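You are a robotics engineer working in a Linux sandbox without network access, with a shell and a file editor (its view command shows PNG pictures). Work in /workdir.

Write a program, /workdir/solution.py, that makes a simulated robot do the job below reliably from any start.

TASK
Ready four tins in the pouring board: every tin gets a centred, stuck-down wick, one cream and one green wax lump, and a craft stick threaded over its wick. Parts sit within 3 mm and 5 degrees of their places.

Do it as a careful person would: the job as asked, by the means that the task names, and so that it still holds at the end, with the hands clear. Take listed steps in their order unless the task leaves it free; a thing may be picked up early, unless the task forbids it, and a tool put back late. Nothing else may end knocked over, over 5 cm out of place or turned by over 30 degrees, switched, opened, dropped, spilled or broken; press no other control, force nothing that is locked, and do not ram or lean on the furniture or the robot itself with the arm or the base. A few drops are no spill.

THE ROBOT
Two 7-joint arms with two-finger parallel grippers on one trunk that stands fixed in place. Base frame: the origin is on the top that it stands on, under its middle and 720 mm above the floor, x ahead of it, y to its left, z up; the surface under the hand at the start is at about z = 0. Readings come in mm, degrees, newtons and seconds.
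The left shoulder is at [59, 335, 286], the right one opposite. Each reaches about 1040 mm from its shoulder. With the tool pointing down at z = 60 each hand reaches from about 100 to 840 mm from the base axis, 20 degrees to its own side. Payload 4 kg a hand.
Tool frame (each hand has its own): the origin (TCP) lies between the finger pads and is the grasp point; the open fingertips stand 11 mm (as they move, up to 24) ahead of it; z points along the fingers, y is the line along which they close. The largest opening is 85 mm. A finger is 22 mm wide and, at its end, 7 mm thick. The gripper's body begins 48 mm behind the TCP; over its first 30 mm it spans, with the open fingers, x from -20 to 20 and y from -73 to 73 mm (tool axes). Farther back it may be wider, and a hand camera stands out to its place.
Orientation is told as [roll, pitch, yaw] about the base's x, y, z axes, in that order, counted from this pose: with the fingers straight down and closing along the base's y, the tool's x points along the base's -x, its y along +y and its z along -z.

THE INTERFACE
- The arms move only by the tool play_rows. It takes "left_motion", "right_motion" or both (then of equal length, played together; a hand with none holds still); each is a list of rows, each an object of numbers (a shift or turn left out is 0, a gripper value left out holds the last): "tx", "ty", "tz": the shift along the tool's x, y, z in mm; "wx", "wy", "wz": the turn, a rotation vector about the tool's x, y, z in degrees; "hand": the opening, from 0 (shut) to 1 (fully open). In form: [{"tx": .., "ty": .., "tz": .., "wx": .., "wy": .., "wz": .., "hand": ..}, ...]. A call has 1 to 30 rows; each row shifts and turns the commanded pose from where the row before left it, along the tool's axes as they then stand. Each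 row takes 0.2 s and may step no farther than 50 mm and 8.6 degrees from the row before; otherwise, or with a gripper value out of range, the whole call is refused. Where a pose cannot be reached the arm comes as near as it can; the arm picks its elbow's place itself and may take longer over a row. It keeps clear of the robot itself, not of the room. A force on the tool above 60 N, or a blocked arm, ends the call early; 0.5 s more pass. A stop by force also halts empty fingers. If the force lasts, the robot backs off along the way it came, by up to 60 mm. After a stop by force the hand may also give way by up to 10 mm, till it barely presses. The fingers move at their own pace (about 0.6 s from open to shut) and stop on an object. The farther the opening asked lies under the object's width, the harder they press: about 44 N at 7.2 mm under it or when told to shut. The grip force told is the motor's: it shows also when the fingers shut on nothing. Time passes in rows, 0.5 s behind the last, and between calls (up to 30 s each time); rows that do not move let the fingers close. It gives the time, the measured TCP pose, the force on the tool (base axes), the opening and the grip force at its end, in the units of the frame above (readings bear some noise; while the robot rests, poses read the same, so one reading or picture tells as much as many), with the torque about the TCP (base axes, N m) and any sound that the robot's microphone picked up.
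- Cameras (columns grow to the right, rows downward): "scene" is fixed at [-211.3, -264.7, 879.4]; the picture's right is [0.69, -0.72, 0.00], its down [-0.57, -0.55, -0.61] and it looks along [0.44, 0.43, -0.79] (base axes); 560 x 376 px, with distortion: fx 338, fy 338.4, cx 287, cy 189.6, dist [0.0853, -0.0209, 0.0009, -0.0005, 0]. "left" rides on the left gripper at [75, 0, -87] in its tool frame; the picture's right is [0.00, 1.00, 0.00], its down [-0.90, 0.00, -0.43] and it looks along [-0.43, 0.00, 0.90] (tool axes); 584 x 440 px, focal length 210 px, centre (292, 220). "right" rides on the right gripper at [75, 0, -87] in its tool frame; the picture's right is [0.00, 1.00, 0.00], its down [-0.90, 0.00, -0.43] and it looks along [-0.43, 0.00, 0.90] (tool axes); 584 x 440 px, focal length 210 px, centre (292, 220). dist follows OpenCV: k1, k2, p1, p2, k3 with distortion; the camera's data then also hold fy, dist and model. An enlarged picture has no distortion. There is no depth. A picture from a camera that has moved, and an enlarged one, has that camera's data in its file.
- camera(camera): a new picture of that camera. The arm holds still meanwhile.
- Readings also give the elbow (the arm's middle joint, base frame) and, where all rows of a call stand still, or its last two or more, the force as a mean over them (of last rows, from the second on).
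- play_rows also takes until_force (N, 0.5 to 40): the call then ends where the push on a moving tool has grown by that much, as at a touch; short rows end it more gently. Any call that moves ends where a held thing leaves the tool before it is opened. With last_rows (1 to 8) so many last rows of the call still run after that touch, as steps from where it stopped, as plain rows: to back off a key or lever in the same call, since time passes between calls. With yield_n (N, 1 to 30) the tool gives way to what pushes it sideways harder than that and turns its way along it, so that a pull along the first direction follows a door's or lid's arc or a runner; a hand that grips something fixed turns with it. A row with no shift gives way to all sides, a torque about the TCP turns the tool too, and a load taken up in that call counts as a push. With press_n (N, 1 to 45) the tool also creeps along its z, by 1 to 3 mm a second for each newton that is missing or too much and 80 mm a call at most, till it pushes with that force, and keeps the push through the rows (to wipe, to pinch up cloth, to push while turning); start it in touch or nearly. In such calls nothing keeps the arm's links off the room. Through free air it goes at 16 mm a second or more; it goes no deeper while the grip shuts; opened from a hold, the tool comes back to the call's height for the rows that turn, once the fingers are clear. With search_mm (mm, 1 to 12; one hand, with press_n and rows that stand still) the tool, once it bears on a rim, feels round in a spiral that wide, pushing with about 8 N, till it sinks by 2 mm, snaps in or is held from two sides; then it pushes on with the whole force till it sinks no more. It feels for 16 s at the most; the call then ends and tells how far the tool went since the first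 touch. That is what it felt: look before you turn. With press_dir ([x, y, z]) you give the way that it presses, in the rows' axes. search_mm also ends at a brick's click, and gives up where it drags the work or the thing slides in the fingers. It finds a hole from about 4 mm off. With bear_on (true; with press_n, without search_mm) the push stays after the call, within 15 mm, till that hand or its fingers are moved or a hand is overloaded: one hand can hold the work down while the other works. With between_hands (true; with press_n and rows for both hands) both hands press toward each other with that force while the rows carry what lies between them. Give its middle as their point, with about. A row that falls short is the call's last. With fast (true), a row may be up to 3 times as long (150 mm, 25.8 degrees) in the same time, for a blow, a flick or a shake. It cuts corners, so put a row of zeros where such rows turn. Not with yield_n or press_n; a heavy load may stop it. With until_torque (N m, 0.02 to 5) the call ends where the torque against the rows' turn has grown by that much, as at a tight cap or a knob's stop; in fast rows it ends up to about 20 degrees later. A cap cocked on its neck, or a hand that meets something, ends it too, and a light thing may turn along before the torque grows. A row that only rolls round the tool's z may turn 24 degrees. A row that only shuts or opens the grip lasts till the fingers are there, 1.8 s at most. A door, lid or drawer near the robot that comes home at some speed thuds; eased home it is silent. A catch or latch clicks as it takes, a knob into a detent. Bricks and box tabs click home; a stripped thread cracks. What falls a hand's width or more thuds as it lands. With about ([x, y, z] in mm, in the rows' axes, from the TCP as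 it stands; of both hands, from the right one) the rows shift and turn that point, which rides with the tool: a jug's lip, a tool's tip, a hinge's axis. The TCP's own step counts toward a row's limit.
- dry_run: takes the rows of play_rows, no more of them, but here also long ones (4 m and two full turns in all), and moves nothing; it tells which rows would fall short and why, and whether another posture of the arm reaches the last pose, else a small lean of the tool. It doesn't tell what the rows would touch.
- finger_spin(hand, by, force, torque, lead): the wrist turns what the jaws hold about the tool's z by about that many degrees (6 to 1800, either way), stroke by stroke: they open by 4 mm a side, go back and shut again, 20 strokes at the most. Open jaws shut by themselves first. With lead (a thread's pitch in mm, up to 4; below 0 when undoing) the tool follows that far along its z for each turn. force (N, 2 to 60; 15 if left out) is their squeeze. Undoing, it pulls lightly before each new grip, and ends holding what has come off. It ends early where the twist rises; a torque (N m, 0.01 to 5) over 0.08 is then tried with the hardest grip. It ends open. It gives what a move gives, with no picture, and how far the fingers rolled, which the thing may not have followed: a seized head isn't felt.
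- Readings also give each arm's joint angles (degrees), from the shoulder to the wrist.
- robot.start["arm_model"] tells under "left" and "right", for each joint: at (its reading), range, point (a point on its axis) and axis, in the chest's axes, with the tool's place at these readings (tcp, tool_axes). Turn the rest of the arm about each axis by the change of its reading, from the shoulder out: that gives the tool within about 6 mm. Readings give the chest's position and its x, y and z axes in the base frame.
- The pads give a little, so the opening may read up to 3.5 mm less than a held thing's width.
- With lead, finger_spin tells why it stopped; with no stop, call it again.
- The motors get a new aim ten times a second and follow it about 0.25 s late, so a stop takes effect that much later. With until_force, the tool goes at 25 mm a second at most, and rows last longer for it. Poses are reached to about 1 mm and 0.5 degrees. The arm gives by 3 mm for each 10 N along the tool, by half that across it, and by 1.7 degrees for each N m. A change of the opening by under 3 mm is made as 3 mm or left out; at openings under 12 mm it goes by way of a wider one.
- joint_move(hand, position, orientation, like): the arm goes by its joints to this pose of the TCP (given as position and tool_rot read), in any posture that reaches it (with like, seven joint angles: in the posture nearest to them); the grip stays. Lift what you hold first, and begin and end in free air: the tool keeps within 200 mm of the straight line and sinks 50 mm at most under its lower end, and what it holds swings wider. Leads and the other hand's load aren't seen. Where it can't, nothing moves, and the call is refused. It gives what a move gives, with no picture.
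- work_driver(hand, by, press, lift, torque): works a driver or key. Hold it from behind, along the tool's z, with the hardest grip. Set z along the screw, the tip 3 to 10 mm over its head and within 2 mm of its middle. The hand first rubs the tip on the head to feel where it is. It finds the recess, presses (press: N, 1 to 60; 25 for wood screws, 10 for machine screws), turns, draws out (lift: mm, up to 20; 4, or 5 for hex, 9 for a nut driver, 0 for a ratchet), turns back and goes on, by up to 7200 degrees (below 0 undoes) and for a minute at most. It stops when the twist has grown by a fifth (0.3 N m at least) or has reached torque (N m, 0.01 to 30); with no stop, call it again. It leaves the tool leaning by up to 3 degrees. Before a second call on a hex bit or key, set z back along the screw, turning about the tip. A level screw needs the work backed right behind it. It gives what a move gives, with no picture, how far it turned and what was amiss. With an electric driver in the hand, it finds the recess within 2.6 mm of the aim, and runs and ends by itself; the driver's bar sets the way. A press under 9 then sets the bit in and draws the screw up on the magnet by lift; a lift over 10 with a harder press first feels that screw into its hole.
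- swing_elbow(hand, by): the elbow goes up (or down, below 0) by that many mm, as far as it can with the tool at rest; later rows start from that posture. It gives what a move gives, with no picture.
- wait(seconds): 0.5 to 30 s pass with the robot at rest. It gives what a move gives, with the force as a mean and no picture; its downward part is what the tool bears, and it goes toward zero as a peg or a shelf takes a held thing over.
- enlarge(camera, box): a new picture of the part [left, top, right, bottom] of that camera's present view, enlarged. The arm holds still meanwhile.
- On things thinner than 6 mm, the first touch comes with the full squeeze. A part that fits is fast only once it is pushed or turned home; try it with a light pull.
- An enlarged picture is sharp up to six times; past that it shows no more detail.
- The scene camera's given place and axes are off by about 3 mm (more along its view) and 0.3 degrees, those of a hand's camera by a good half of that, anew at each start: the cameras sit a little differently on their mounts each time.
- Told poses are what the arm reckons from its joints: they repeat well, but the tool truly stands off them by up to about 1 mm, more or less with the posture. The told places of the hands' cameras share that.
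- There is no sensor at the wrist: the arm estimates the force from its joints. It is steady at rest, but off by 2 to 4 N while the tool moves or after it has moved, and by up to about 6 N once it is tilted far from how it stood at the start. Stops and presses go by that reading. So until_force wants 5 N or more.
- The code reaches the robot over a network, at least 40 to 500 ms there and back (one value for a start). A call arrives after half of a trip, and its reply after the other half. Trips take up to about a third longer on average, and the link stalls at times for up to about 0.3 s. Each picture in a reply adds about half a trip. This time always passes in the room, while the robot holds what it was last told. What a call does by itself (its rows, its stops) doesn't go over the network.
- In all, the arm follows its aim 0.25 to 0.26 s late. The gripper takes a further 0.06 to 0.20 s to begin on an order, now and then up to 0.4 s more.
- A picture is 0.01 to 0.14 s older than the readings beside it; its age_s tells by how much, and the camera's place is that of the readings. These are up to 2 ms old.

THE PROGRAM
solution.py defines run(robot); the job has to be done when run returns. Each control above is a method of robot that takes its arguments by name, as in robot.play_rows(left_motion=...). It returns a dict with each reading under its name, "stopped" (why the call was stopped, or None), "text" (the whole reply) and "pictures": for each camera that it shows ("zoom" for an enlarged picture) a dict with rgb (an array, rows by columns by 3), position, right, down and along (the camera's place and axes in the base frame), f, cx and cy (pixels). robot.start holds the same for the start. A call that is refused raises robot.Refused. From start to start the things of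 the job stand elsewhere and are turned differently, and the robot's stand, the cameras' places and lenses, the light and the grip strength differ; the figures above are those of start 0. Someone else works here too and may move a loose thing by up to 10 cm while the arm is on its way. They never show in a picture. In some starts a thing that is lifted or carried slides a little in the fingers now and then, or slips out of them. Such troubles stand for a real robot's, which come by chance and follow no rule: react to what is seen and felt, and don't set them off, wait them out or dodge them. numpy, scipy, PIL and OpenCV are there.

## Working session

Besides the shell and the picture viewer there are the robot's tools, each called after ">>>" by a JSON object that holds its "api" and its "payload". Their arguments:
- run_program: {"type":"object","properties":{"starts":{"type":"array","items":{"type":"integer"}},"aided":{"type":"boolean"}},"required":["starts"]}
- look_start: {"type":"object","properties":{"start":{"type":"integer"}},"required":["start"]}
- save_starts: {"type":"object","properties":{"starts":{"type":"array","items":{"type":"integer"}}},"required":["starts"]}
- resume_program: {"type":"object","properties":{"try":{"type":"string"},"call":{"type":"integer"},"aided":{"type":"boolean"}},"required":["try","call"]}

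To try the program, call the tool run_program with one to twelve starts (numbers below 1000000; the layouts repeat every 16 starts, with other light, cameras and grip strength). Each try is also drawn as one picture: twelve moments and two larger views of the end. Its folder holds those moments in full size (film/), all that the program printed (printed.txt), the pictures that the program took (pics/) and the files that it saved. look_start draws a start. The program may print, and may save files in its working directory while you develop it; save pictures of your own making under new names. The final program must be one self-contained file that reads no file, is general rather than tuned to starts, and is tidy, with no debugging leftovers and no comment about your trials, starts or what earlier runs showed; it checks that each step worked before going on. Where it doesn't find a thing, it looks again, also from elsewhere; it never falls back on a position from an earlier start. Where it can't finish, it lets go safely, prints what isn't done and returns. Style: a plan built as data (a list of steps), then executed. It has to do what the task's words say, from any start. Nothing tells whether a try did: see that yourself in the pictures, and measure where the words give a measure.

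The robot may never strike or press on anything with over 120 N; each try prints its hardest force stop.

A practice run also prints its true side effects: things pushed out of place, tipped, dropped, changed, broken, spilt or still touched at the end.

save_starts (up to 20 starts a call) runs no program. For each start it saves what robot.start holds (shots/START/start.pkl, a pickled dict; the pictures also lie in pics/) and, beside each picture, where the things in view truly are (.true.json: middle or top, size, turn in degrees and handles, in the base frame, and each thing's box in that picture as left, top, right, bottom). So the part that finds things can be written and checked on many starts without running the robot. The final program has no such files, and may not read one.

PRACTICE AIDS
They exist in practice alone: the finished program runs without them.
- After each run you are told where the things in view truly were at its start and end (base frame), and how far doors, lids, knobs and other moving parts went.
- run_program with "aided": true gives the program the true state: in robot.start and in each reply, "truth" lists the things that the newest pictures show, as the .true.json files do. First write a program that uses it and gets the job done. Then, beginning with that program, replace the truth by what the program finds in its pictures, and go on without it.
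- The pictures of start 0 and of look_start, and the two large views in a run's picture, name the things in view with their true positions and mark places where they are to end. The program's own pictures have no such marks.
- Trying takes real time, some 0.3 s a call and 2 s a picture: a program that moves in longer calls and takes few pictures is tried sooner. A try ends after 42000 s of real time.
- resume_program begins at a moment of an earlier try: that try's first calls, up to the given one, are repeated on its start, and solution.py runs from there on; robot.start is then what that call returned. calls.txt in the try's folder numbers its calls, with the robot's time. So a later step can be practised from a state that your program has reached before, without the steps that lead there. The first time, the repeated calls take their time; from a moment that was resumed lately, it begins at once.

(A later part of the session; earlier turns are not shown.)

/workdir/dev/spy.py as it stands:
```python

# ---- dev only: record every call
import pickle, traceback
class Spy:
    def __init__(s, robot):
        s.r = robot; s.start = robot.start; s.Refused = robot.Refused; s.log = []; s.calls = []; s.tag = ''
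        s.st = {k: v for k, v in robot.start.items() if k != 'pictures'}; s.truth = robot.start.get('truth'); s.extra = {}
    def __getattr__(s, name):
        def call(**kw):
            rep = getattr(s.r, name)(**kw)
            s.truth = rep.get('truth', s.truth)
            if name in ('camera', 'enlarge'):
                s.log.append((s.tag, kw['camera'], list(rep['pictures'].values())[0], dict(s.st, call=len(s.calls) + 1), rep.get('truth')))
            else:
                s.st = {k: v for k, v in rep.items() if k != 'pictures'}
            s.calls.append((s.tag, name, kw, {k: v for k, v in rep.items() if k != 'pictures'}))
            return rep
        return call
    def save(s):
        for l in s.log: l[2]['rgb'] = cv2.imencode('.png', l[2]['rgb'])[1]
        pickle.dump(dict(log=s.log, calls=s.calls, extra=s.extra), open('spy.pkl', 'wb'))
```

```bash
cd /workdir && cat src/50_things.py
```

```text
# ------------------------------------------------------------------ the things and their looks

def ring(radius, heights, half_x=0.0, half_y=0.0):
    """Points round a rectangle grown by a radius, at each of some heights."""
    angles = np.radians(np.arange(2.5, 360, 5))
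    cos, sin = np.cos(angles), np.sin(angles)
    return np.vstack([np.column_stack([radius * cos + half_x * np.sign(cos),
                                       radius * sin + half_y * np.sign(sin), 0 * cos + z])
                      for z in heights])


def rounded_cube(half, height, radius):
    layers = [ring(radius * np.cos(a), [radius * (1 - np.sin(a)), height - radius * (1 - np.sin(a))],
                   half - radius, half - radius) for a in np.radians([0, 30, 60, 90])]
    return np.vstack(layers)[1::3]


def lighter(tone):
    return 1.5 * tone[..., 2]


def less_red(tone):
    return -2.5 * tone[..., 0]


def redder(tone):
    return 3.3 * tone[..., 0]


def less_yellow(tone):
    return 1.5 * tone[..., 1].clip(-0.8, 0.0)


def less_silver(tone):
    return 3.5 * np.hypot(tone[..., 0] - 0.15, (tone[..., 1] - 0.15).clip(-0.8, 0))


def less_grey(tone):
    return 4.0 * np.hypot(tone[..., 0] - 0.17, (tone[..., 1] + 0.05).clip(-0.7))


def less_cream(tone):
    return 5.0 * np.hypot(tone[..., 0] - 0.18, 0.5 * tone[..., 1]) - 0.5 * tone[..., 2]


def less_pale_wood(tone):
    return 2.0 * np.hypot(tone[..., 0] - 0.24, tone[..., 1] + 0.1) - tone[..., 2]


def less_orange(tone):
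    return 1.5 * (tone[..., 2] - tone[..., 0])


def paler(tone):
    return 1.5 * (tone[..., 1] + tone[..., 2])


@dataclass(eq=False)
class Kind:
    """A kind of thing and how it looks."""
    name: str
    count: int
    footprint: tuple    # half length, half width and the radius by which both are grown
    height: float
    period: float       # the turn after which it looks the same; 0 if it is round
    rests_at: tuple     # heights of what it may stand on, the usual one first
    tones: tuple        # the lowest and the highest tone of its top
    parts: list         # convex clouds, each with a measure that rises outwards at its outline
    proof: float        # the share of its outline that has to be seen


LUMP_CLOUD = rounded_cube(8.05, 17.2, 2.4)
RIM = (ring(28.45, [31.5, 40]), less_yellow)
MOUTH = (ring(26.75, [40]), less_orange)
RECESS = (ring(31, [17]), paler)
FOOT = (ring(7.55, [0.8]), less_silver)
STALK = (np.vstack([ring(1.33, [8, 65.6]), ring(0.7, [66.8])]), less_grey)
BOARD = Kind("board", 1, (160, 45, 0), 17, 180, (0,), ((0.26, -0.5, -0.35), (0.55, -0.1, 2)),
             [(ring(0, [0, 17], 160, 45.1)[::18], less_red)], 0.6)
TIN = Kind("tin", 4, (0, 0, 29.5), 40, 0, (0,), ((-0.1, -9, -9), (9, -0.52, 9)),
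           [(np.vstack([ring(28.9, [0]), ring(29.6, [31]), RIM[0]]), less_yellow)], 0.5)
WICK = Kind("wick", 4, (0, 0, 7.5), 67, 0, (4, 0), ((0.03, -0.15, -0.6), (0.3, 0.35, 2)),
            [FOOT, STALK], 0.62)
CREAM = Kind("cream lump", 4, (7, 7, 1), 17, 90, (0, 6), ((0.03, -0.15, 0.12), (0.3, 0.35, 2)),
             [(LUMP_CLOUD, less_cream)], 0.82)
GREEN = Kind("green lump", 4, (7, 7, 1), 17, 90, (0, 6), ((-9, -9, -9), (-0.15, -0.15, 2)),
             [(LUMP_CLOUD, redder)], 0.6)
STICK = Kind("stick", 4, (48, 0, 9), 2, 180, (14, 0), ((0.04, -0.27, 0.0), (0.34, 0.2, 2)),
             [(ring(9.1, [1.8], 47.8), less_pale_wood), (ring(2.4, [1.8]), lighter)], 0.8)
KINDS = (BOARD, TIN, STICK, WICK, GREEN, CREAM)
SLOTS = (-114.0, -38.0, 38.0, 114.0)


@dataclass(eq=False)
class Thing:
    kind: Kind
    pose: np.ndarray
    support: float = 1.0
    slot: int = None

    @property
    def cloud(self):
        return carry(self.pose, np.vstack([points for points, _ in self.kind.parts]))

    @property
    def middle(self):
        return carry(self.pose, (0, 0, self.kind.height / 2))

    @property
    def upright(self):
        """The pose it would have if it did not lean."""
        return pose(*self.middle - (0, 0, self.kind.height / 2), heading(self.pose))

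    def block(self):
        return Block(*self.middle[:2], heading(self.pose), *self.kind.footprint,
                     self.middle[2] + self.kind.height / 2)

    def seen_at(self, at):
        """Take over a pose, in that of its like forms which is nearest to the old one."""
        turn = heading(self.pose) - heading(at)
        self.pose = at @ pose(yaw=turn - wrapped(turn, self.kind.period or 1e-6))


def outline(view, at, cloud):
    """Points of a convex cloud that lie along its outline in a view, with the outward normals."""
    pixels = view.pixels(carry(at, cloud))
    hull = cv2.convexHull(pixels.astype(np.float32), returnPoints=False)[:, 0]
    following = np.roll(hull, -1)
    sides = pixels[following] - pixels[hull]
    run = np.cumsum(length(sides) + 1e-9)
    count = int(np.clip(run[-1] / 1.5, 4, 240))
    stops = (np.arange(count) + 0.5) * run[-1] / count
    side = np.searchsorted(run, stops)
    left = ((run[side] - stops) / (length(sides)[side] + 1e-9))[:, None]
    points = cloud[hull[side]] * left + cloud[following[side]] * (1 - left)
    return points, unit(sides[side][:, ::-1] * [1, -1])


def nearest_edges(image, pixels, normals, reach):
    """Along each normal, the place where the image rises most steeply, and by how much."""
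    offsets = np.arange(-np.ceil(reach) - 2, np.ceil(reach) + 2.1, 0.5)
    profiles = sample(image, pixels[:, None] + offsets[:, None] * normals[:, None])
    rise, offsets = profiles[:, 6:] - profiles[:, :-6], offsets[4:-4]
    before, here, after = rise[:, :-2], rise[:, 1:-1], rise[:, 2:]
    peaks = np.where((here >= before) & (here > after), here, 0).clip(0)
    best = np.arange(len(pixels)), np.argmax(np.sqrt(peaks) / (1 + (offsets / reach) ** 2), axis=1)
    curve = np.maximum(2 * here[best] - before[best] - after[best], 1e-6)
    offset = offsets[best[1]] + np.clip(0.25 * (after[best] - before[best]) / curve, -0.5, 0.5)
    return pixels + offset[:, None] * normals, peaks[best]


def fit(parts, guess, views, freedom, reach=5.0, swell=0.25, camera=None):
    """Lay the parts' outlines on the edges in the views.

    freedom tells how far each of the pose's six numbers may be off. Blur may make an outline
    look a little swollen. With a camera, its seat is fitted too. Gives the pose and the share
    of the outline in sight that lies on an edge.
    """
    spread = np.r_[freedom, swell, MOUNT_SPREAD if camera else []] + 1e-4
    state = np.r_[np.zeros(7), camera.mount_error if camera else []]
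    steps = 0.01 * np.eye(len(state))[spread > 1e-3]
    support = 0.0

    def misses(values, matches):
        at, seat = guess @ twisted(values[:6]), twisted(values[7:]) if camera else None
        return values[6] + np.concatenate([
            np.sum((view.pixels(carry(at, points), seat) - edges) * normals, axis=1)
            for view, points, normals, edges in matches])

    for share in (1, 0.6, 0.3, 0.1, 0):
        at = guess @ twisted(state[:6])
        matches, widths, in_sight = [], [], 0
        for view, (cloud, change) in itertools.product(views, parts):
            points, normals = outline(view, at, cloud)
            seen = view.shows(carry(at, points))
            if seen.any():
                points, normals = points[seen], normals[seen]
                width = max(3.0, max(1.0, share * reach) * view.scale(carry(at, points[0])))
                expected = view.pixels(carry(at, points)) + state[6] * normals
                edges, rise = nearest_edges(view.image(change), expected, normals, width)
                clear = rise > 0.15
                matches.append((view, points[clear], normals[clear], edges[clear]))
                widths += [width / 3] * clear.sum()
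                in_sight += len(points)
        if len(widths) < 10:
            return guess, 0.0
        for _ in range(4):
            miss = misses(state, matches)
            slopes = steps.T @ [misses(state + step, matches) - miss for step in steps] / 0.01 ** 2
            weighted = slopes * 0.5 / (1 + (miss / widths) ** 2) ** 2
            state -= np.linalg.solve(weighted @ slopes.T + np.diag(spread ** -2),
                                     weighted @ miss + state / spread ** 2)
            state[6] = np.clip(state[6], -2, 2)
        support = np.sum(np.abs(misses(state, matches)) / widths < 1.5) / in_sight
        if camera:
            camera.mount_error = state[7:].copy()
    return guess @ twisted(state[:6]), support


def fit_level(parts, guess, view, turn=0.0, reach=5.0):
    """Fit something that stands level at a known height, whatever size it seems to have."""
    at, support = fit(parts, guess, [view], (6, 6, 4, 0, 0, turn), reach)
    ray = carry(at, parts[0][0].mean(axis=0)) - view.pose[:3, 3]
    return pose(*ray * (guess - at)[2, 3] / ray[2]) @ at, support


def stencil(kind, yaw, cell):
    """A filter that answers to a kind's footprint with a border of another colour round it."""
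    half_x, half_y, radius = kind.footprint
    size = cell * np.ceil((np.hypot(half_x, half_y) + radius + 12) / cell)
    x, y, _ = np.moveaxis(np.abs(grid_of(pose(yaw=-yaw), size, size, cell)), 2, 0)
    out = np.hypot((x - half_x).clip(0), (y - half_y).clip(0)) - radius
    inside, border = out <= 0, (out > 5) & (out < 12)
    return (inside / inside.sum() - border / border.sum()).astype(np.float32)


def likely_places(kind, view, around, span, allowed):
    """Poses near a point where a view shows a patch with a kind's colour and footprint."""
    half_x, half_y, radius = kind.footprint
    cell, rest = 2.0 + half_x // 48, kind.rests_at[0]
    cells = grid_of(pose(*around[:2]), span + half_x, span + half_x, cell,
                    rest + (0 if kind is WICK else 0.7 * kind.height))
    mask = cv2.inRange(view.tone, *np.array(kind.tones)) > 0
    patch, seen = view.from_above(binary_fill_holes(mask) if kind is TIN else mask, cells)
    if patch.sum() * cell ** 2 < (half_x + radius) * (half_y + radius):
        return
    yaws = np.arange(0, 180, 5) if kind.period == 180 else [0]
    scores = np.array([cv2.filter2D(patch, -1, stencil(kind, yaw, cell),
                                    borderType=cv2.BORDER_CONSTANT) for yaw in yaws])
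    best = scores.max(axis=0) * seen
    likely = best > 0.3
    if likely.any():
        best[likely] *= allowed(cells[likely])
    for _ in range(3 * kind.count):
        index = np.unravel_index(np.argmax(best), best.shape)
        if best[index] <= 0.3:
            return
        at = pose(*cells[index][:2], rest, yaws[np.argmax(scores[:, index[0], index[1]])])
        yield at
        beyond = np.abs(carry(inverse(at), cells)[..., :2]) - (half_x, half_y)
        best[beyond.max(axis=-1) < 1.5 * radius + 4] = 0


def best_fit(kind, guesses, views, freedom, reach=5.0):
    """The thing that fits best; of guesses that do about as well, the earlier one counts."""
    best = None
    for guess in guesses:
        thing = Thing(kind, *fit(kind.parts, guess, views, freedom, reach))
        if best is None or thing.support > best.support + 0.07:
            best = thing
        if best.support > 0.93:
            break
    return best


def spot(kind, view, around, span, allowed):
    """The things of a kind that a view shows near a point, at allowed places."""
    found = []
    for at in likely_places(kind, view, around, span, allowed):
        towards_eye = (view.pose - at)[:3, 3] / (view.pose - at)[2, 3]
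        guesses = [pose(*towards_eye * (level - at[2, 3])) @ at @ pose(yaw=turn)
                   for level in kind.rests_at for turn in ((0, 30, 60) if kind.period == 90 else (0,))]
        thing = best_fit(kind, guesses, [view], (8, 8, 0.3, 0, 0, 20 if kind.period else 0),
                         4 + kind.footprint[2] / 4 + kind.footprint[0] / 25)
        if thing.support > kind.proof and view.shows(thing.cloud).mean() > 0.7:
            found.append(thing)
    return found
```

```bash
cd /workdir && cat src/60_room.py
```

```text
# ------------------------------------------------------------------ the workplace

LOOKOUT = 219.0


class Room:
    """What is known of the table and of all that stands on it."""

    def __init__(self):
        self.table, self.half_size = pose(), (0.0, 0.0)
        self.fixtures = ROBOT_POSTS
        self.things = []

    def blocks(self, ignore=()):
        return self.fixtures + [thing.block() for thing in self.things if thing not in ignore]

    def on_table(self, points, margin):
        """Which points lie on the table, that far from its edges and from all that is fixed."""
        inside = np.abs(carry(inverse(self.table), points)[..., :2]) < np.array(self.half_size) - margin
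        probes = np.concatenate([points * [1, 1, 0], np.zeros(points.shape[:-1] + (1,))], axis=-1)
        return inside.all(axis=-1) & (block_gaps(probes[..., None, :], self.fixtures) > margin)

    def loose(self, kind):
        return [thing for thing in self.things if thing.kind is kind and thing.slot is None]

    def lacks(self, kind):
        return sum(thing.kind is kind for thing in self.things) < kind.count

    def in_slot(self, slot):
        return [thing for thing in self.things if thing.slot == slot]

    def move_board(self, board, at):
        """Take over a new pose of the board, for what stands in it too."""
        before = inverse(board.pose)
        board.seen_at(at)
        for thing in self.things:
            if thing.slot is not None:
                thing.pose = board.pose @ before @ thing.pose

    def note(self, view, around, span, kinds=KINDS):
        """Bring the list of things up to date with a view. Gives those that it shows."""
        eye, shown = view.pose[:3, 3], []

        def allowed(points):
            fronts = [thing.block() for thing in self.things if thing.kind in (TIN, STICK, WICK)
                      and kind is not BOARD and (thing in shown or thing.slot is not None)]
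            rays = points[:, None] + (eye - points)[:, None] * np.linspace(0, 0.8, 14)[:, None] ** 2
            probes = np.dstack([rays, np.zeros(rays.shape[:2])])
            in_the_open = self.on_table(points, -15) & (block_gaps(probes, self.fixtures) > -15)
            return in_the_open & (block_gaps(probes, fronts) > 1) if fronts else in_the_open

        for kind in kinds:
            for seen in spot(kind, view, around, span, allowed):
                same = [thing for thing in self.loose(kind) if kind is BOARD
                        or apart(thing.pose, seen.pose) < 10 + kind.footprint[2]]
                if not same:
                    self.things.append(seen)
                elif kind is BOARD:
                    self.move_board(same[0], seen.pose)
                else:
                    same[0].seen_at(seen.pose)
                shown += same[:1] or [seen]
        mask = view.table_mask()
        for thing in [thing for kind in kinds[1:] for thing in self.loose(kind) if thing not in shown]:
            if view.from_above(mask, grid_of(thing.pose, 6, 6, 3, thing.pose[2, 3]))[0].mean() > 0.8:
                self.things.remove(thing)
        return shown


class Workplace:
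    """Both arms in the room, and the ways in which they look about."""

    def __init__(self, robot):
        self.link, self.room = Link(robot), Room()
        left, right = self.arms = [Arm(self.link, self.room, side) for side in SHOULDERS]
        left.partner, right.partner = right, left
        self.overviews = []

    @staticmethod
    def perch(arm, bearing):
        """A pose high up and close to the arm's own base."""
        return pose(*arm.linkage.shoulder[:2], yaw=bearing) @ pose(260, 0, 450) @ FINGERS_DOWN

    def map_room(self):
        """Draw both hands in and up, look all round, and note the walls and the card."""
        for arm in self.arms:
            out = arm.tool[:2, 3] - arm.linkage.shoulder[:2]
            bearing = np.degrees(np.arctan2(out[1], out[0]))
            perch = self.perch(arm, np.clip(bearing, 0, 20) if arm.side == "left" else bearing)
            drawn_in = frame(arm.tool[:3, :3], perch[:3, 3])
            arm.move((raised(arm.aim, 40), 40, WIDEST), (drawn_in, 45))
            if abs(arm.joints[2]) > 45:
                self.link.call("swing_elbow", hand=arm.side, by=300)
        views = []
        for arm in self.arms:
            posture = arm.linkage.postures(frame(self.perch(arm, 20)[:3, :3], arm.aim[:3, 3]))[0]
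            own = []
            for roll in np.array([120, 0, -120]) * (1 if arm.joints[6] > 0 else -1):
                posture[6] = roll
                if own:
                    arm.move((arm.linkage.tool(posture), 40))
                else:
                    arm.joint_move(arm.linkage.tool(posture), posture)
                own.append(arm.camera.take())
            arm.camera.learn_table_tone(own)
            views += own
        self.room.table, self.room.half_size, fixtures = map_table(views)
        self.room.fixtures = ROBOT_POSTS + fixtures
        self.overviews = views
        for arm in self.arms:
            arm.rest = self.resting_posture(arm)

    def resting_posture(self, arm):
        """Up and out of the other arm's way, as far to its own side as the walls allow."""
        rest = arm.joints
        out = arm.tool[:2, 3] - arm.linkage.shoulder[:2]
        outward = np.sign(arm.linkage.shoulder[1])
        for bearing in np.arange(np.degrees(np.arctan2(out[1], out[0])), 100 * outward, 8 * outward):
            posture = arm.linkage.postures(self.perch(arm, bearing))[0]
            spheres = arm.linkage.spheres(posture[None], hand_spheres(WIDEST))
            if block_gaps(spheres, self.room.fixtures)[0] < 30:
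                break
            rest = posture
        return rest

    def viewpoint(self, arm, point, distance, yaw, turns=range(-150, 181, 30), aside=5.0):
        """The cost, pose and posture with which an arm best looks down on a point.

        The hand is turned as little as may be from the yaw. The point lies so many degrees
        aside of the tool's direction, towards the fingers.
        """
        best = (np.inf, None, None)
        offset = pose(*(distance * np.tan(np.radians(aside)), 0, -distance) - CAMERA_MOUNT[:3, 3])
        for extra, slant, turn in sorted((12 * abs(slant) + 0.8 * abs(turn), slant, turn)
                                         for slant in range(-45, 46, 15) for turn in turns):
            if extra < best[0]:
                tool = pose(*point, yaw + turn, slant) @ FINGERS_DOWN @ offset
                cost, posture = arm.posture_for([tool], arm.opening, margin=12, beat=best[0] - extra)
                best = min(best, (cost + extra, tool, posture), key=lambda view: view[0])
        return best

    def look_down(self, arm, point, tool):
        """Bring a camera straight over a point, on the way to a tool pose."""
        _, over, posture = self.viewpoint(arm, point, max(LOOKOUT, tool[2, 3] + 88) - point[2],
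                                          heading(tool), aside=0)
        if over is None:
            raise Trouble("the camera cannot be brought over the place")
        arm.travel(over, posture)

    def look_over(self, point, distance):
        """Look down on a point with the arm that does it best, and note what is there."""
        options = [(arm, *self.viewpoint(arm, point, distance, heading(arm.tool))) for arm in self.arms]
        arm, _, tool, posture = min(options, key=lambda option: option[1] + 150 * option[0].resting)
        if tool is None:
            raise Trouble("no camera can be brought over that place")
        arm.travel(tool, posture)
        for left in (30, 262):
            view = arm.camera.take([left, 15, left + 292, 235])
            ray = view.pose[:3, :3] @ np.r_[(PICTURE_SIZE / 2 - view.centre) / view.focal, 1]
            self.room.note(view, view.pose[:3, 3] + unit(ray) * distance * 1.2, 0.85 * distance)

    def search(self, kinds, near=None):
        """Look over the table, and once more from nearer, till all things of these kinds are known."""
        room = self.room
        half_x, half_y = room.half_size
        for distance, pitch in ((470, 340), (300, 210)):
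            points = carry(room.table, list(itertools.product(
                np.linspace(0.6 * pitch - half_x, half_x - 0.7 * pitch, round(2 * half_x / pitch)),
                np.arange(half_y - 0.7 * pitch, -half_y, -pitch), [0])))
            points = [point for point in points
                      if room.on_table(point, -60) and length(point - (300, 200, 0)) < 850]
            here = points[0] if near is None else near
            while points and any(map(room.lacks, kinds)):
                point = points.pop(int(np.argmin(length(np.array(points) - here))))
                with suppress(Trouble):
                    self.look_over(point, distance)
                here = (here + point) / 2 if near is None else near

    def calibrate(self, arm):
        """Find how an arm's camera sits on its mount, by looking at one thing from all sides."""
        camera, shoulder = arm.camera, arm.linkage.shoulder
        marks = sorted((thing for kind in (BOARD, TIN, STICK) for thing in self.room.loose(kind)),
                       key=lambda thing: abs(length((thing.middle - shoulder)[:2]) - 420)
                       + 300 * (not self.room.on_table(thing.middle, 150)))
        for mark in marks[:4]:
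            if camera.calibrated:
                return
            bearing = np.degrees(np.arctan2(*(mark.middle - shoulder)[1::-1]))
            side = np.sign(wrapped(heading(arm.tool) - bearing)) or 1
            views = []
            for turn, distance, aside in ((90, 210, 0), (90, 210, 20), (0, 330, 13),
                                          (-90, 210, 20), (-90, 210, 0)):
                _, tool, posture = self.viewpoint(arm, mark.middle, distance,
                                                  bearing + side * turn, [0], aside)
                if tool is not None:
                    arm.travel(tool, posture)
                    views.append(camera.close_up(mark.cloud))
            if len(views) >= 4:
                freedom = (5, 5, 0.4, 0.05, 0.05, 5 if mark.kind.period else 0)
                level = min(mark.kind.rests_at, key=lambda height: abs(height - mark.pose[2, 3]))
                guess = pose(*mark.pose[:2, 3], level, heading(mark.pose))
                _, support = fit(mark.kind.parts, guess, views, freedom, camera=camera)
                camera.calibrated = support > 0.7 and all(abs(camera.mount_error) < 3 * MOUNT_SPREAD)
                camera.mount_error *= camera.calibrated
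```

```bash
cd /workdir && cat src/70_job.py
```

```text
# ------------------------------------------------------------------ handling

RECESS_FLOOR, TIN_FLOOR, TIN_RIM = 8.0, 11.0, 48.0
CARRY_HEIGHT = 95.0
LEVEL = 7.0
LUMP_RADIUS = 16.7
ANY_TURN = tuple(range(0, 360, 15))

# Where the tool stands in a held thing's frame, how unwelcome that is, and the turns
# against its place with which the thing may then be put down.
Grip = namedtuple("Grip", "tool cost turns")
# The thing's width, the openings to take it and to let it go, its place in a slot, and its grips.
Handling = namedtuple("Handling", "width open_to let_go place grips")


def grips(height, width, tilts, turns, depth=None, aside=0.0):
    """Grips in which the pads, that far from their tips, meet the thing at a height."""
    back = 0.0 if depth is None else fingertip(width) - depth
    return [Grip(pose(aside, 0, height, pitch=tilt) @ FINGERS_DOWN @ pose(z=-back),
                 5 * abs(tilt) + 2 * max(0, tilt) + 20 * max(0, aside), turns) for tilt in tilts]


# A lump is held off its middle, so that the fingers fit into the tin's mouth.
LUMP_GRIPS = grips(5, 16, [0], (0,), 0, -12.5) + grips(5, 16, [0], (180,), 0, 12.5)
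LUMP_RELAY_GRIPS = [grip for tilt in (0, -20, 20, -35, 35, -48, -60)
                    for grip in grips(9 + abs(tilt) / 8, 16, [tilt], ANY_TURN, 5)]
HANDLING = {
    TIN: Handling(58.9, 78, 70, pose(z=RECESS_FLOOR),
                  grips(25, 59, (0, -15, 15, -30, 30, -45, -58), ANY_TURN, 7)),
    WICK: Handling(2.4, 20, 14, pose(z=TIN_FLOOR), grips(56, 2, (0, -15, 15, -30, 30), ANY_TURN, 9)),
    CREAM: Handling(16, 27, 19, pose(yaw=180) @ pose(LUMP_RADIUS, 0, TIN_FLOOR), LUMP_GRIPS),
    GREEN: Handling(16, 27, 19, pose(LUMP_RADIUS, 0, TIN_FLOOR), LUMP_GRIPS),
    STICK: Handling(18, 29, 23, pose(z=TIN_RIM, yaw=90), grips(1, 18, (0, -12, 12), (0, 180), 4, -4)),
}
PRESSING = Handling(0, 0, 0, pose(z=TIN_FLOOR), grips(0, 0, (0, -10, 10), ANY_TURN, 0))


class Moved(Trouble):
    """A thing is not where it was seen before."""


# How an arm gets to a tool pose: the thing's turn, the first pose on the way and the posture there.
Approach = namedtuple("Approach", "cost turn start posture")
NO_APPROACH = Approach(np.inf, None, None, None)
Transfer = namedtuple("Transfer", "cost arm thing grip approach")
NO_TRANSFER = Transfer(np.inf, None, None, None, None)


def cheaper(first, second):
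    return second if second.cost < first.cost else first


def hover(at, grip):
    """The tool pose over a thing's pose at which that thing would clear all others."""
    return raised(at @ grip, CARRY_HEIGHT - at[2, 3])


def best_approach(arm, at, grip, turns, opening, ignore):
    """The best way for an arm to come down on a thing's pose with a grip."""
    best = NO_APPROACH
    for turn in turns:
        turned = at @ pose(yaw=turn)
        way = [hover(turned, grip), turned @ grip]
        cost, posture = arm.posture_for(way, opening, ignore, beat=best.cost)
        best = cheaper(best, Approach(cost, turn, way[0], posture))
    return best


class Hands(Workplace):
    """Taking things, keeping track of them in the fingers, and putting them down."""

    def __init__(self, robot):
        super().__init__(robot)
        self.holder = self.held = self.in_hand = self.as_seen = None

    def measure(self, thing, above, aside=None):
        """Fit a loose thing's pose to a close picture from above, and its height to a second one."""
        kind, views = thing.kind, [above, aside] if aside else [above]
        turn = 8 if kind.period else 0
        at, support = fit(kind.parts, thing.upright, views, (4, 4, 3, 0, 0, turn))
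        level = min(kind.rests_at, key=lambda height: abs(height - at[2, 3]))
        at, _ = fit(kind.parts[:1], raised(at, level - at[2, 3]), [above], (4, 4, 0, 0, 0, turn))
        if support < 0.85 and kind.period:
            leaning = fit(kind.parts, thing.pose, views, (4, 4, 3, 20, 20, turn))
            if leaning[1] > support + 0.1 and lean(leaning[0]) > LEVEL:
                at, support = leaning
        last, last_support = fit(kind.parts, at, views[-1:], (4, 4, 0.5, 0, 0, turn))
        if min(support, last_support) < 0.5 or apart(at, last) > 3:
            raise Moved(f"the {kind.name} is not as it was seen")
        thing.pose, thing.support = at, support

    def take(self, transfer):
        """Look at a thing once more, grip it and lift it."""
        _, arm, thing, grip, approach = transfer
        kind, handling = thing.kind, HANDLING[thing.kind]

        def grasp():
            return thing.upright @ pose(yaw=approach.turn) @ grip.tool

        def just_above():
            lowest = carry(grasp(), hand_spheres(handling.open_to)[:12, :3])[:, 2].min()
            return raised(grasp(), thing.block().top + 12 - lowest)

        def confirm():
            if thing not in shown or apart(planned, grasp()) > 15:
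                raise Moved(f"the {kind.name} is not where it was seen")
            if arm.posture_for([just_above(), grasp()], handling.open_to, [thing], 0.5)[1] is None:
                raise Moved(f"something stands too near the {kind.name}")

        planned, level = grasp(), lean(thing.pose) < LEVEL
        arm.grip(handling.open_to)
        self.look_down(arm, thing.middle, approach.start)
        shown = self.room.note(arm.camera.take(), thing.middle, 150)
        if thing not in shown and thing in self.room.things:
            self.room.things.remove(thing)
        confirm()
        above = arm.camera.close_up(thing.cloud)
        self.measure(thing, above)
        arm.travel(approach.start, approach.posture)
        arm.move((hover(thing.upright @ pose(yaw=approach.turn), grip.tool), 30), (just_above(), 25))
        self.measure(thing, above, arm.camera.close_up(thing.cloud))
        if level and lean(thing.pose) > LEVEL:
            raise Moved(f"the {kind.name} leans")
        confirm()
        arm.move((just_above(), 5))
        goal = grasp()
        if arm.move((goal, 5), until_force=9):
            goal = raised(arm.aim, 1.5)
            if goal[2, 3] - grasp()[2, 3] > 5:
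                raise Moved(f"the fingers met something beside the {kind.name}")
        arm.settle(goal)
        arm.grip(max(0, handling.width - 7.5))
        in_hand = inverse(arm.tool) @ thing.pose @ pose(yaw=approach.turn)
        if not 0.8 * handling.width < arm.opening < 1.4 * handling.width + 1:
            raise Moved(f"the fingers missed the {kind.name}")
        self.room.things.remove(thing)
        in_hand[1, 3] = 0
        self.hold(arm, thing, in_hand)
        self.as_seen, _ = self.seen_in_hand(in_hand)
        arm.move((raised(arm.aim, 5), 1.3), (raised(arm.aim, CARRY_HEIGHT - thing.pose[2, 3]), 25))

    def hold(self, arm, thing, in_hand):
        self.holder, self.held, self.in_hand = arm, thing, in_hand
        points = Thing(thing.kind, in_hand).cloud[::9]
        arm.load = np.column_stack([points, np.full(len(points), 3.0)])

    def forget_held(self):
        self.holder.load = np.zeros((0, 4))
        self.holder = self.held = self.in_hand = None

    def seen_in_hand(self, guess):
        """The held thing's pose in the tool frame as the camera has it, and the fit's support."""
        arm, kind = self.holder, self.held.kind
        view = arm.camera.close_up(Thing(kind, arm.tool @ guess).cloud)
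        tool = view.told @ inverse(CAMERA_MOUNT)
        at, support = fit(kind.parts[:1], tool @ guess, [view], (3, 3, 0.5, 0, 0.3, 0))
        return inverse(tool) @ at, support

    def check_hold(self):
        """See whether the held thing has slid in the fingers, and allow for that."""
        arm, thing = self.holder, self.held
        if arm.opening < 0.8 * HANDLING[thing.kind].width:
            raise Dropped("it slipped out of the fingers")
        now, thing.support = self.seen_in_hand(self.as_seen)
        self.slide = twist_of(inverse(self.as_seen) @ now)
        if length(self.slide[:3]) > 1:
            self.hold(arm, thing, self.in_hand @ inverse(self.as_seen) @ now)
            self.as_seen = now

    def tool_for(self, at):
        """The tool pose that brings the held thing to a pose."""
        return at @ inverse(self.in_hand)

    def bring(self, at, step=25.0, within=0.45):
        """Carry the held thing straight to a pose, and exactly."""
        self.holder.move((self.tool_for(at), step))
        self.holder.settle(self.tool_for(at), self.in_hand[:3, 3], within)

    def let_go(self, opening, slot=None):
        """Open the fingers where the held thing stands, and draw the hand up and away."""
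        arm, thing = self.holder, self.held
        thing.pose, thing.slot = arm.tool @ self.in_hand, slot
        above = raised(arm.tool, CARRY_HEIGHT - thing.pose[2, 3])
        arm.grip(opening)
        self.forget_held()
        self.room.things.append(thing)
        arm.move((raised(arm.aim, above[2, 3] - arm.aim[2, 3]), 12))
        return thing

    def free_spots(self):
        """Places of bare table with room for a hand round them."""
        room = self.room
        points = grid_of(room.table, *room.half_size, 10.0)
        bare = bare_table(self.overviews, points).astype(np.uint8)
        points = points[::3, ::3][cv2.distanceTransform(bare, cv2.DIST_L2, 3)[::3, ::3] > 5.5]
        probes = np.column_stack([points, np.zeros(len(points))])[:, None]
        return points[room.on_table(points, 90) & (block_gaps(probes, room.blocks()) > 65)]

    def set_aside(self, takers):
        """Put the held thing on the bare table, where one of these arms can take it well."""
        arm, handling = self.holder, HANDLING[self.held.kind]
        spots = self.free_spots()

        def off_range(other):
            return (np.abs(length(spots[:, :2] - other.linkage.shoulder[:2]) - 480) - 150).clip(0)

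        costs = (np.min([off_range(taker) for taker in takers], axis=0) + off_range(arm)
                 + 0.1 * length(spots - arm.tool[:3, 3]))
        carried = Thing(self.held.kind, arm.tool @ self.in_hand).upright
        self.in_hand = inverse(arm.tool) @ carried
        for point in spots[np.argsort(costs)[:60:3]]:
            approach = best_approach(arm, pose(*point), inverse(self.in_hand), ANY_TURN,
                                     handling.open_to, ())
            if approach.cost < 250:
                at = pose(*point, approach.turn)
                arm.travel(approach.start, approach.posture)
                self.bring(raised(at, 12), within=2)
                arm.touch(14, step=2)
                return self.let_go(handling.open_to)
        raise Trouble("there is no free place on the table")


# ------------------------------------------------------------------ the job

class Job(Hands):
    """The steps that ready the tins."""

    def __init__(self, robot):
        super().__init__(robot)
        self.tried = Counter()

    @property
    def board(self):
        if self.room.lacks(BOARD):
            raise Trouble("the board was not found")
        return self.room.loose(BOARD)[0]

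    def place_of(self, handling, slot):
        """Where a thing belongs in a slot."""
        return self.board.pose @ pose(SLOTS[slot]) @ handling.place

    def way_in(self, arm, handling, slot, grip):
        return best_approach(arm, self.place_of(handling, slot), grip.tool, grip.turns, handling.let_go,
                             self.room.in_slot(slot) + [self.board] * bool(self.room.in_slot(slot)))

    def options(self, handling, slot):
        """The arms and grips with which a place can be reached, the cheapest first."""
        options = [(grip.cost + 100 * arm.resting + 100 * (not arm.camera.calibrated)
                    + self.way_in(arm, handling, slot, grip).cost, arm, grip)
                   for arm in self.arms for grip in handling.grips]
        options = sorted((option for option in options if option[0] < np.inf), key=lambda o: o[0])
        if not options:
            raise Trouble("no arm reaches that recess")
        return options

    def choose(self, kind, options, things):
        """The best transfer of one of the things, given arms and grips with what they cost."""
        best, turns = NO_TRANSFER, range(0, 360, kind.period or 15)
        for grip_cost, arm, grip in sorted(options, key=lambda option: option[0]):
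            for thing in things:
                cost = grip_cost + 150 * self.tried[thing, arm, id(grip)]
                if cost < best.cost:
                    approach = best_approach(arm, thing.upright, grip.tool, turns,
                                             HANDLING[kind].open_to, [thing])
                    best = cheaper(best, Transfer(cost + approach.cost, arm, thing, grip, approach))
        return best

    def fetch(self, kind, slot):
        """Take a thing of a kind in a grip with which it can be put into a slot. Gives the grip."""
        if not self.room.loose(kind):
            self.search([kind])
        things = self.room.loose(kind)
        if not things:
            raise Trouble(f"no {kind.name} was found")
        options = self.options(HANDLING[kind], slot)
        transfer = self.choose(kind, options, [thing for thing in things if lean(thing.pose) < LEVEL])
        relay = transfer.arm is None
        if relay:
            spare = LUMP_RELAY_GRIPS if kind in (CREAM, GREEN) else HANDLING[kind].grips
            transfer = self.choose(kind, [(grip.cost + 100 * arm.resting, arm, grip)
                                          for arm in self.arms for grip in spare], things)
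        if transfer.arm is None:
            raise Trouble(f"no {kind.name} can be reached")
        self.tried[transfer.thing, transfer.arm, id(transfer.grip)] += 1
        self.calibrate(transfer.arm)
        self.take(transfer)
        if relay:
            self.set_aside([arm for _, arm, _ in options])
            raise Moved(f"the {kind.name} was set down for a better grip")
        return transfer.grip

    def carry_over(self, kind, slot):
        """Fetch a thing and carry it over its place. Gives the pose in which to put it down."""
        grip = self.fetch(kind, slot)
        at = self.come_over(self.holder, HANDLING[kind], slot, grip)
        self.check_hold()
        return at

    def come_over(self, arm, handling, slot, grip):
        """Bring a hand over a place, and measure the board on the way. Gives that place."""
        approach = self.way_in(arm, handling, slot, grip)
        if approach.posture is not None:
            self.look_into(arm, slot, approach.start)
            approach = self.way_in(arm, handling, slot, grip)
        if approach.posture is None:
            raise Trouble("the way to the recess is not clear")
        arm.travel(approach.start, approach.posture)
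        return self.place_of(handling, slot) @ pose(yaw=approach.turn)

    def look_into(self, arm, slot, tool):
        """Look straight down into a slot, and measure the board anew by that view."""
        for _ in range(3):
            board, mouth = self.board, RIM if self.room.in_slot(slot) else RECESS
            cloud = mouth[0] + (SLOTS[slot], 0, RECESS_FLOOR * (mouth is RIM))
            self.look_down(arm, carry(board.pose, (SLOTS[slot], 0, TIN_FLOOR)), tool)
            view = arm.camera.close_up(carry(board.pose, cloud), 30)
            at, _ = fit(BOARD.parts + [(cloud, mouth[1])], board.pose, [view], (4, 4, 0, 0, 0, 3), 7)
            supports = [fit([part], at, [view], (0.1, 0.1, 3, 0, 0, 0), 0)[1]
                        for part in (BOARD.parts[0], (cloud, mouth[1]))]
            self.supports = supports
            if min(supports) > 0.45:
                self.room.move_board(board, at)
                return view
            if board not in self.room.note(arm.camera.take(), board.middle, 150, [BOARD]):
                self.look_over(board.middle, 470)
        raise Trouble("the board is not where it was seen")

    def set_tin(self, kind, slot):
        at = self.carry_over(kind, slot)
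        self.bring(raised(at, 13))
        self.holder.touch(17, force=10, step=1.5)
        sunk = (self.holder.tool @ self.in_hand)[2, 3] - at[2, 3]
        if sunk > 8.2:
            raise Trouble("the tin does not enter its recess")
        self.let_go(HANDLING[kind].let_go, slot)

    def press_tin(self, kind, slot):
        """Push a tin home, with the shut fingers on its floor."""
        _, arm, grip = self.options(PRESSING, slot)[0]
        arm.grip(0)
        home = self.come_over(arm, PRESSING, slot, grip) @ grip.tool
        above = arm.aim
        arm.move((raised(home, 48), 25))
        arm.settle(raised(home, 48), within=0.6)
        if arm.touch(36, force=12, step=5):
            raise Trouble("the fingers do not pass into the tin")
        for beyond in (12, 17):
            arm.move((raised(home, -beyond), 2.5), *[(raised(home, -beyond), 1)] * 3)
            short = arm.tool[2, 3] - home[2, 3]
            print("pressed", round(short, 1), arm.reading("contact_force"))
            if short < 2:
                break
        arm.move((raised(home, 10), 6), (above, 20))
        if short >= 2:
            raise Trouble("the tin does not go home")

    def stick_wick(self, kind, slot):
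        at = self.carry_over(kind, slot)
        arm = self.holder
        self.bring(raised(at, 5))
        if not arm.touch(11):
            raise Trouble("the wick's foot does not meet the floor")
        pressed = raised(arm.aim, -5)
        arm.move(*[(pressed, 5)] * 16)
        self.inspect(arm, self.let_go(HANDLING[kind].let_go, slot))

    def lay_lump(self, kind, slot):
        at = self.carry_over(kind, slot)
        arm = self.holder
        inward = pose(*self.place_of(HANDLING[kind], slot)[:3, 0] * -3.7) @ at
        self.bring(raised(inward, 70))
        self.bring(raised(inward, 42))
        if arm.move((self.tool_for(raised(inward, 6)), 5), until_force=7):
            raise Trouble("the lump does not pass into the tin")
        self.bring(raised(at, 5))
        arm.touch(5.5)
        self.inspect(arm, self.let_go(HANDLING[kind].let_go, slot))

    def thread_stick(self, kind, slot):
        at = self.carry_over(kind, slot)
        arm = self.holder
        wick = [thing for thing in self.room.in_slot(slot) if thing.kind is WICK][0]
        at[:2, 3] = wick.pose[:2, 3]
        self.bring(raised(at, 33), within=0.35)
        arm.move((self.tool_for(raised(at, 27.5)), 1), until_force=6)
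        arm.camera.close_up(carry(raised(at, 30), ring(8, [0])))
        arm.move((self.tool_for(raised(at, 0.5)), 3), until_force=6)
        self.inspect(arm, self.let_go(HANDLING[kind].let_go, slot))

    def inspect(self, arm, thing):
        view = self.look_into(arm, thing.slot, arm.aim)
        kind = thing.kind
        place = self.place_of(HANDLING[kind], thing.slot)
        at, thing.support = fit(kind.parts[:1], place, [view], (3, 3, 0, 0, 0, 5 * bool(kind.period)))
        thing.pose = at
        print("inspected", twist_of(inverse(place) @ at), round(thing.support, 2))

    def survey(self, kind=None, slot=None):
        self.map_room()
        self.search(KINDS)

    def recover(self):
        """After a step went wrong: lift the hands clear and empty them."""
        for arm in self.arms:
            if not arm.resting:
                if arm is not self.holder:
                    arm.grip(min(WIDEST, arm.opening + 8))
                arm.move((raised(arm.aim, max(0, 135 - arm.aim[2, 3])), 15))
        if self.holder:
            self.set_aside(self.arms)

    def perform(self, step):
        self.tried.clear()
        for _ in range(4):
            try:
                return step.action(self, step.kind, step.slot)
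            except Trouble as trouble:
                print(f"{step.name}: {trouble}")
                if isinstance(trouble, Dropped):
                    self.forget_held()
                try:
                    self.recover()
                except Trouble as trouble:
                    print(f"{step.name}: {trouble}")


Step = namedtuple("Step", "name action kind slot", defaults=[None, None])


def make_plan():
    slots = range(len(SLOTS))
    plan = [Step("look over the table", Job.survey)]
    for slot in slots:
        plan += [Step(f"tin {slot + 1} into the board", Job.set_tin, TIN, slot),
                 Step(f"tin {slot + 1} pressed home", Job.press_tin, TIN, slot)]
    for kind, action in ((WICK, Job.stick_wick), (CREAM, Job.lay_lump), (GREEN, Job.lay_lump),
                         (STICK, Job.thread_stick)):
        plan += [Step(f"{kind.name} for tin {slot + 1}", action, kind, slot) for slot in slots]
    return plan
```

```bash
cd /workdir && cat dev/full.py dev/load.py dev/sub.py build.sh
```

```text
NAMES={'pouring board':BOARD,'small gold tin':TIN,'sticky-footed wick':WICK,'soy wax lump':CREAM,'green wax lump':GREEN,'drilled craft stick':STICK}
np.set_printoptions(precision=1,suppress=True,linewidth=200)
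def run(robot):
    import builtins
    spy=Spy(robot);lines=[];spy.extra['states']={}
    def log(*a): lines.append(f'[{len(spy.calls)} {spy.st["time"]:.0f}s] '+' '.join(map(str,a)))
    globals()["print"]=lambda *a:log("!!" if ":" in str(a[0]) else " ",*a)
    def wrap(name,after):
        f=getattr(Job,name)
        def g(self,*a,**k):
            r=f(self,*a,**k);after(self,r,*a);return r
        setattr(Job,name,g)
    wrap('measure',lambda j,r,t,*v:len(v)>1 and log('  measure',twist_of(t.pose),round(t.support,2)))
    wrap('take',lambda j,r,t,*a:log('  took',t.arm.side,'cost',round(t.cost),'grip',t.grip.cost,'open',t.arm.opening,'inhand',twist_of(t.grip.tool@j.in_hand)) or setattr(j,'g',t.grip))
    wrap('check_hold',lambda j,r,*a:log('  hold',j.slide,round(j.held.support,2)))
    wrap('look_into',lambda j,r,*a:log('  board',twist_of(j.board.pose)[[0,1,5]],np.int32(np.array(j.supports)*100)))
    wrap('let_go',lambda j,r,*a:log('  let go',twist_of(inverse(j.place_of(HANDLING[r.kind],r.slot))@r.pose) if r.slot is not None else twist_of(r.pose)))
    wrap('search',lambda j,r,*a:log('  found',[sum(t.kind is k for t in j.room.things) for k in KINDS]))
    job=Job(spy);plan=make_plan();first=0
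    if 'RESUME' in globals():
        first,state=RESUME[0],pickle.loads(RESUME[1]);r=job.room
        r.table,r.half_size,fx,th,arms=state;r.fixtures=[Block(*b) for b in fx];r.things=[Thing(KINDS[k],p,1.,s) for k,p,s in th]
        for a,(rest,tone,err,cal) in zip(job.arms,arms): a.rest=rest;a.camera.table_tone=tone;a.camera.mount_error=err;a.camera.calibrated=cal
    try:
        for i,step in list(enumerate(plan))[first:globals().get('LAST',99)]:
            r=job.room
            spy.extra['states'][i]=(len(spy.calls),pickle.dumps((r.table,r.half_size,[tuple(b) for b in r.fixtures],[(KINDS.index(t.kind),t.pose,t.slot) for t in r.things],[(a.rest,a.camera.table_tone,a.camera.mount_error,a.camera.calibrated) for a in job.arms])))
            spy.tag=f'{i:02d} {step.name}';log(spy.tag);job.perform(step)
            if sum('!!' in l for l in lines)>14: break
        if 'after' in globals(): spy.tag='after';after(job,spy,log)
    except Exception: log(traceback.format_exc());builtins.print("CRASH")
    for a in job.arms: spy.extra[a.side]=(a.camera.table_tone,a.camera.mount_error);log(a.side,np.round(a.camera.mount_error,2).tolist())
    open('log.txt','w').write('\n'.join(lines)+'\n');spy.save()
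import glob,pickle,sys,json,os
sys.path.insert(0,'/workdir/dev')
from an import save
for _f in sorted(glob.glob('/workdir/src/[0-8]*.py')): exec(compile(open(_f).read(),_f,'exec'))
np.set_printoptions(precision=2,suppress=True,linewidth=200)
def robot_spheres(st):
    out=[]
    for h in ('left','right'):
        out.append(Linkage(h).spheres(np.array(st[h+'_joint angles'])[None],hand_spheres(min(85,st[h+'_opening'])))[0])
    return np.vstack(out)
def draw_block(im,b,cells,col):
    T=pose(b.x,b.y,0,b.yaw);hx,hy=b.half_x+b.radius,b.half_y+b.radius
    P=carry(T,[(hx,hy,0),(-hx,hy,0),(-hx,-hy,0),(hx,-hy,0)]);c=cells[1,0,0]-cells[0,0,0]
    cv2.polylines(im,[np.int32(np.round((P[:,1::-1]-cells[0,0,1::-1])/c))],True,col,1)
def load(r):
    d=pickle.load(open(f'/workdir/runs/{r}/spy.pkl','rb'))
    for l in d['log']: l[2]['rgb']=cv2.imdecode(l[2]['rgb'],1)
    return d
def views(d,tag=None,cams=None):
    if 'cams' not in d:
        d['cams']={h:Camera(None) for h in ('left','right')}
        for h,c in d['cams'].items():
            V=[View(p,c,robot_spheres(st)) for t,cc,p,st,tr in d['log'] if cc==h and t=='map']
            if V: c.learn_table_tone(V)
            if h in d['extra']: c.table_tone,c.mount_error=d['extra'][h]
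    out=[]
    for i,(t,c,p,st,tr) in enumerate(d['log']):
        if tag is None or (tag in t if isinstance(tag,str) else i in tag):
            v=View(p,d['cams'][c],robot_spheres(st));v.rgb=p['rgb'];v.st=st;v.truth=tr;v.tag=t;v.i=i;v.side=c
            r,pi,y=st[c+'_tool_rot'];v.tool=pose(*st[c+'_position'],y,pi,r)@TOLD_ZERO;out.append(v)
    return out
def overlay(v,things,im=None,col=(255,0,255),label=True):
    im=v.rgb.copy() if im is None else im
    for t in things:
        for cl,_ in t.kind.parts:
            P,_n=outline(v,t.pose,cl);px=v.pixels(carry(t.pose,P))
            for u in px[::max(1,len(px)//60)]: cv2.circle(im,tuple(np.int32(np.clip(u,-999,999)*8)),6,col,-1,cv2.LINE_AA,3)
        if label: cv2.putText(im,f'{t.kind.name[0]}{t.support*100:.0f}',tuple(np.int32(np.clip(px.max(0),10,[540,430]))),0,.4,(0,0,255),1)
    return im
def job_at(r,step,call=None):
    d=pickle.load(open(f'/workdir/runs/{r}/spy.pkl','rb'));n,s=d['extra']['states'][step];st={}
    for c in d['calls'][:call or n]: st.update(c[3])
    class R: start=st
    job=Job(R);r=job.room
    r.table,r.half_size,fx,th,arms=pickle.loads(s);r.fixtures=[Block(*b) for b in fx];r.things=[Thing(KINDS[k],p,1.,s) for k,p,s in th]
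    for a,(rest,tone,err,cal) in zip(job.arms,arms): a.rest=rest;a.camera.table_tone=tone;a.camera.mount_error=err;a.camera.calibrated=cal
    return job
def sub(f,a,b,n=1):
    f=f if '/' in f else [g for g in __import__('glob').glob(f'/workdir/src/{f}*')][0]
    s=open(f).read();assert a in s,(f,a);open(f,'w').write(s.replace(a,b,n))
def cut(f,a,b,new):
    f=f if '/' in f else [g for g in __import__('glob').glob(f'/workdir/src/{f}*')][0]
    s=open(f).read();i=s.index(a);k=s.index(b,i+1) if b else len(s);open(f,'w').write(s[:i]+new+s[k:])
#!/bin/sh
# ./build.sh -> clean solution.py ; ./build.sh dev/x.py -> with spy and dev run()
cd /workdir
if [ $# -eq 0 ]; then cat src/*.py > solution.py; else cat src/*.py dev/spy.py "$@" > solution.py; fi
python3 -m py_compile solution.py
```

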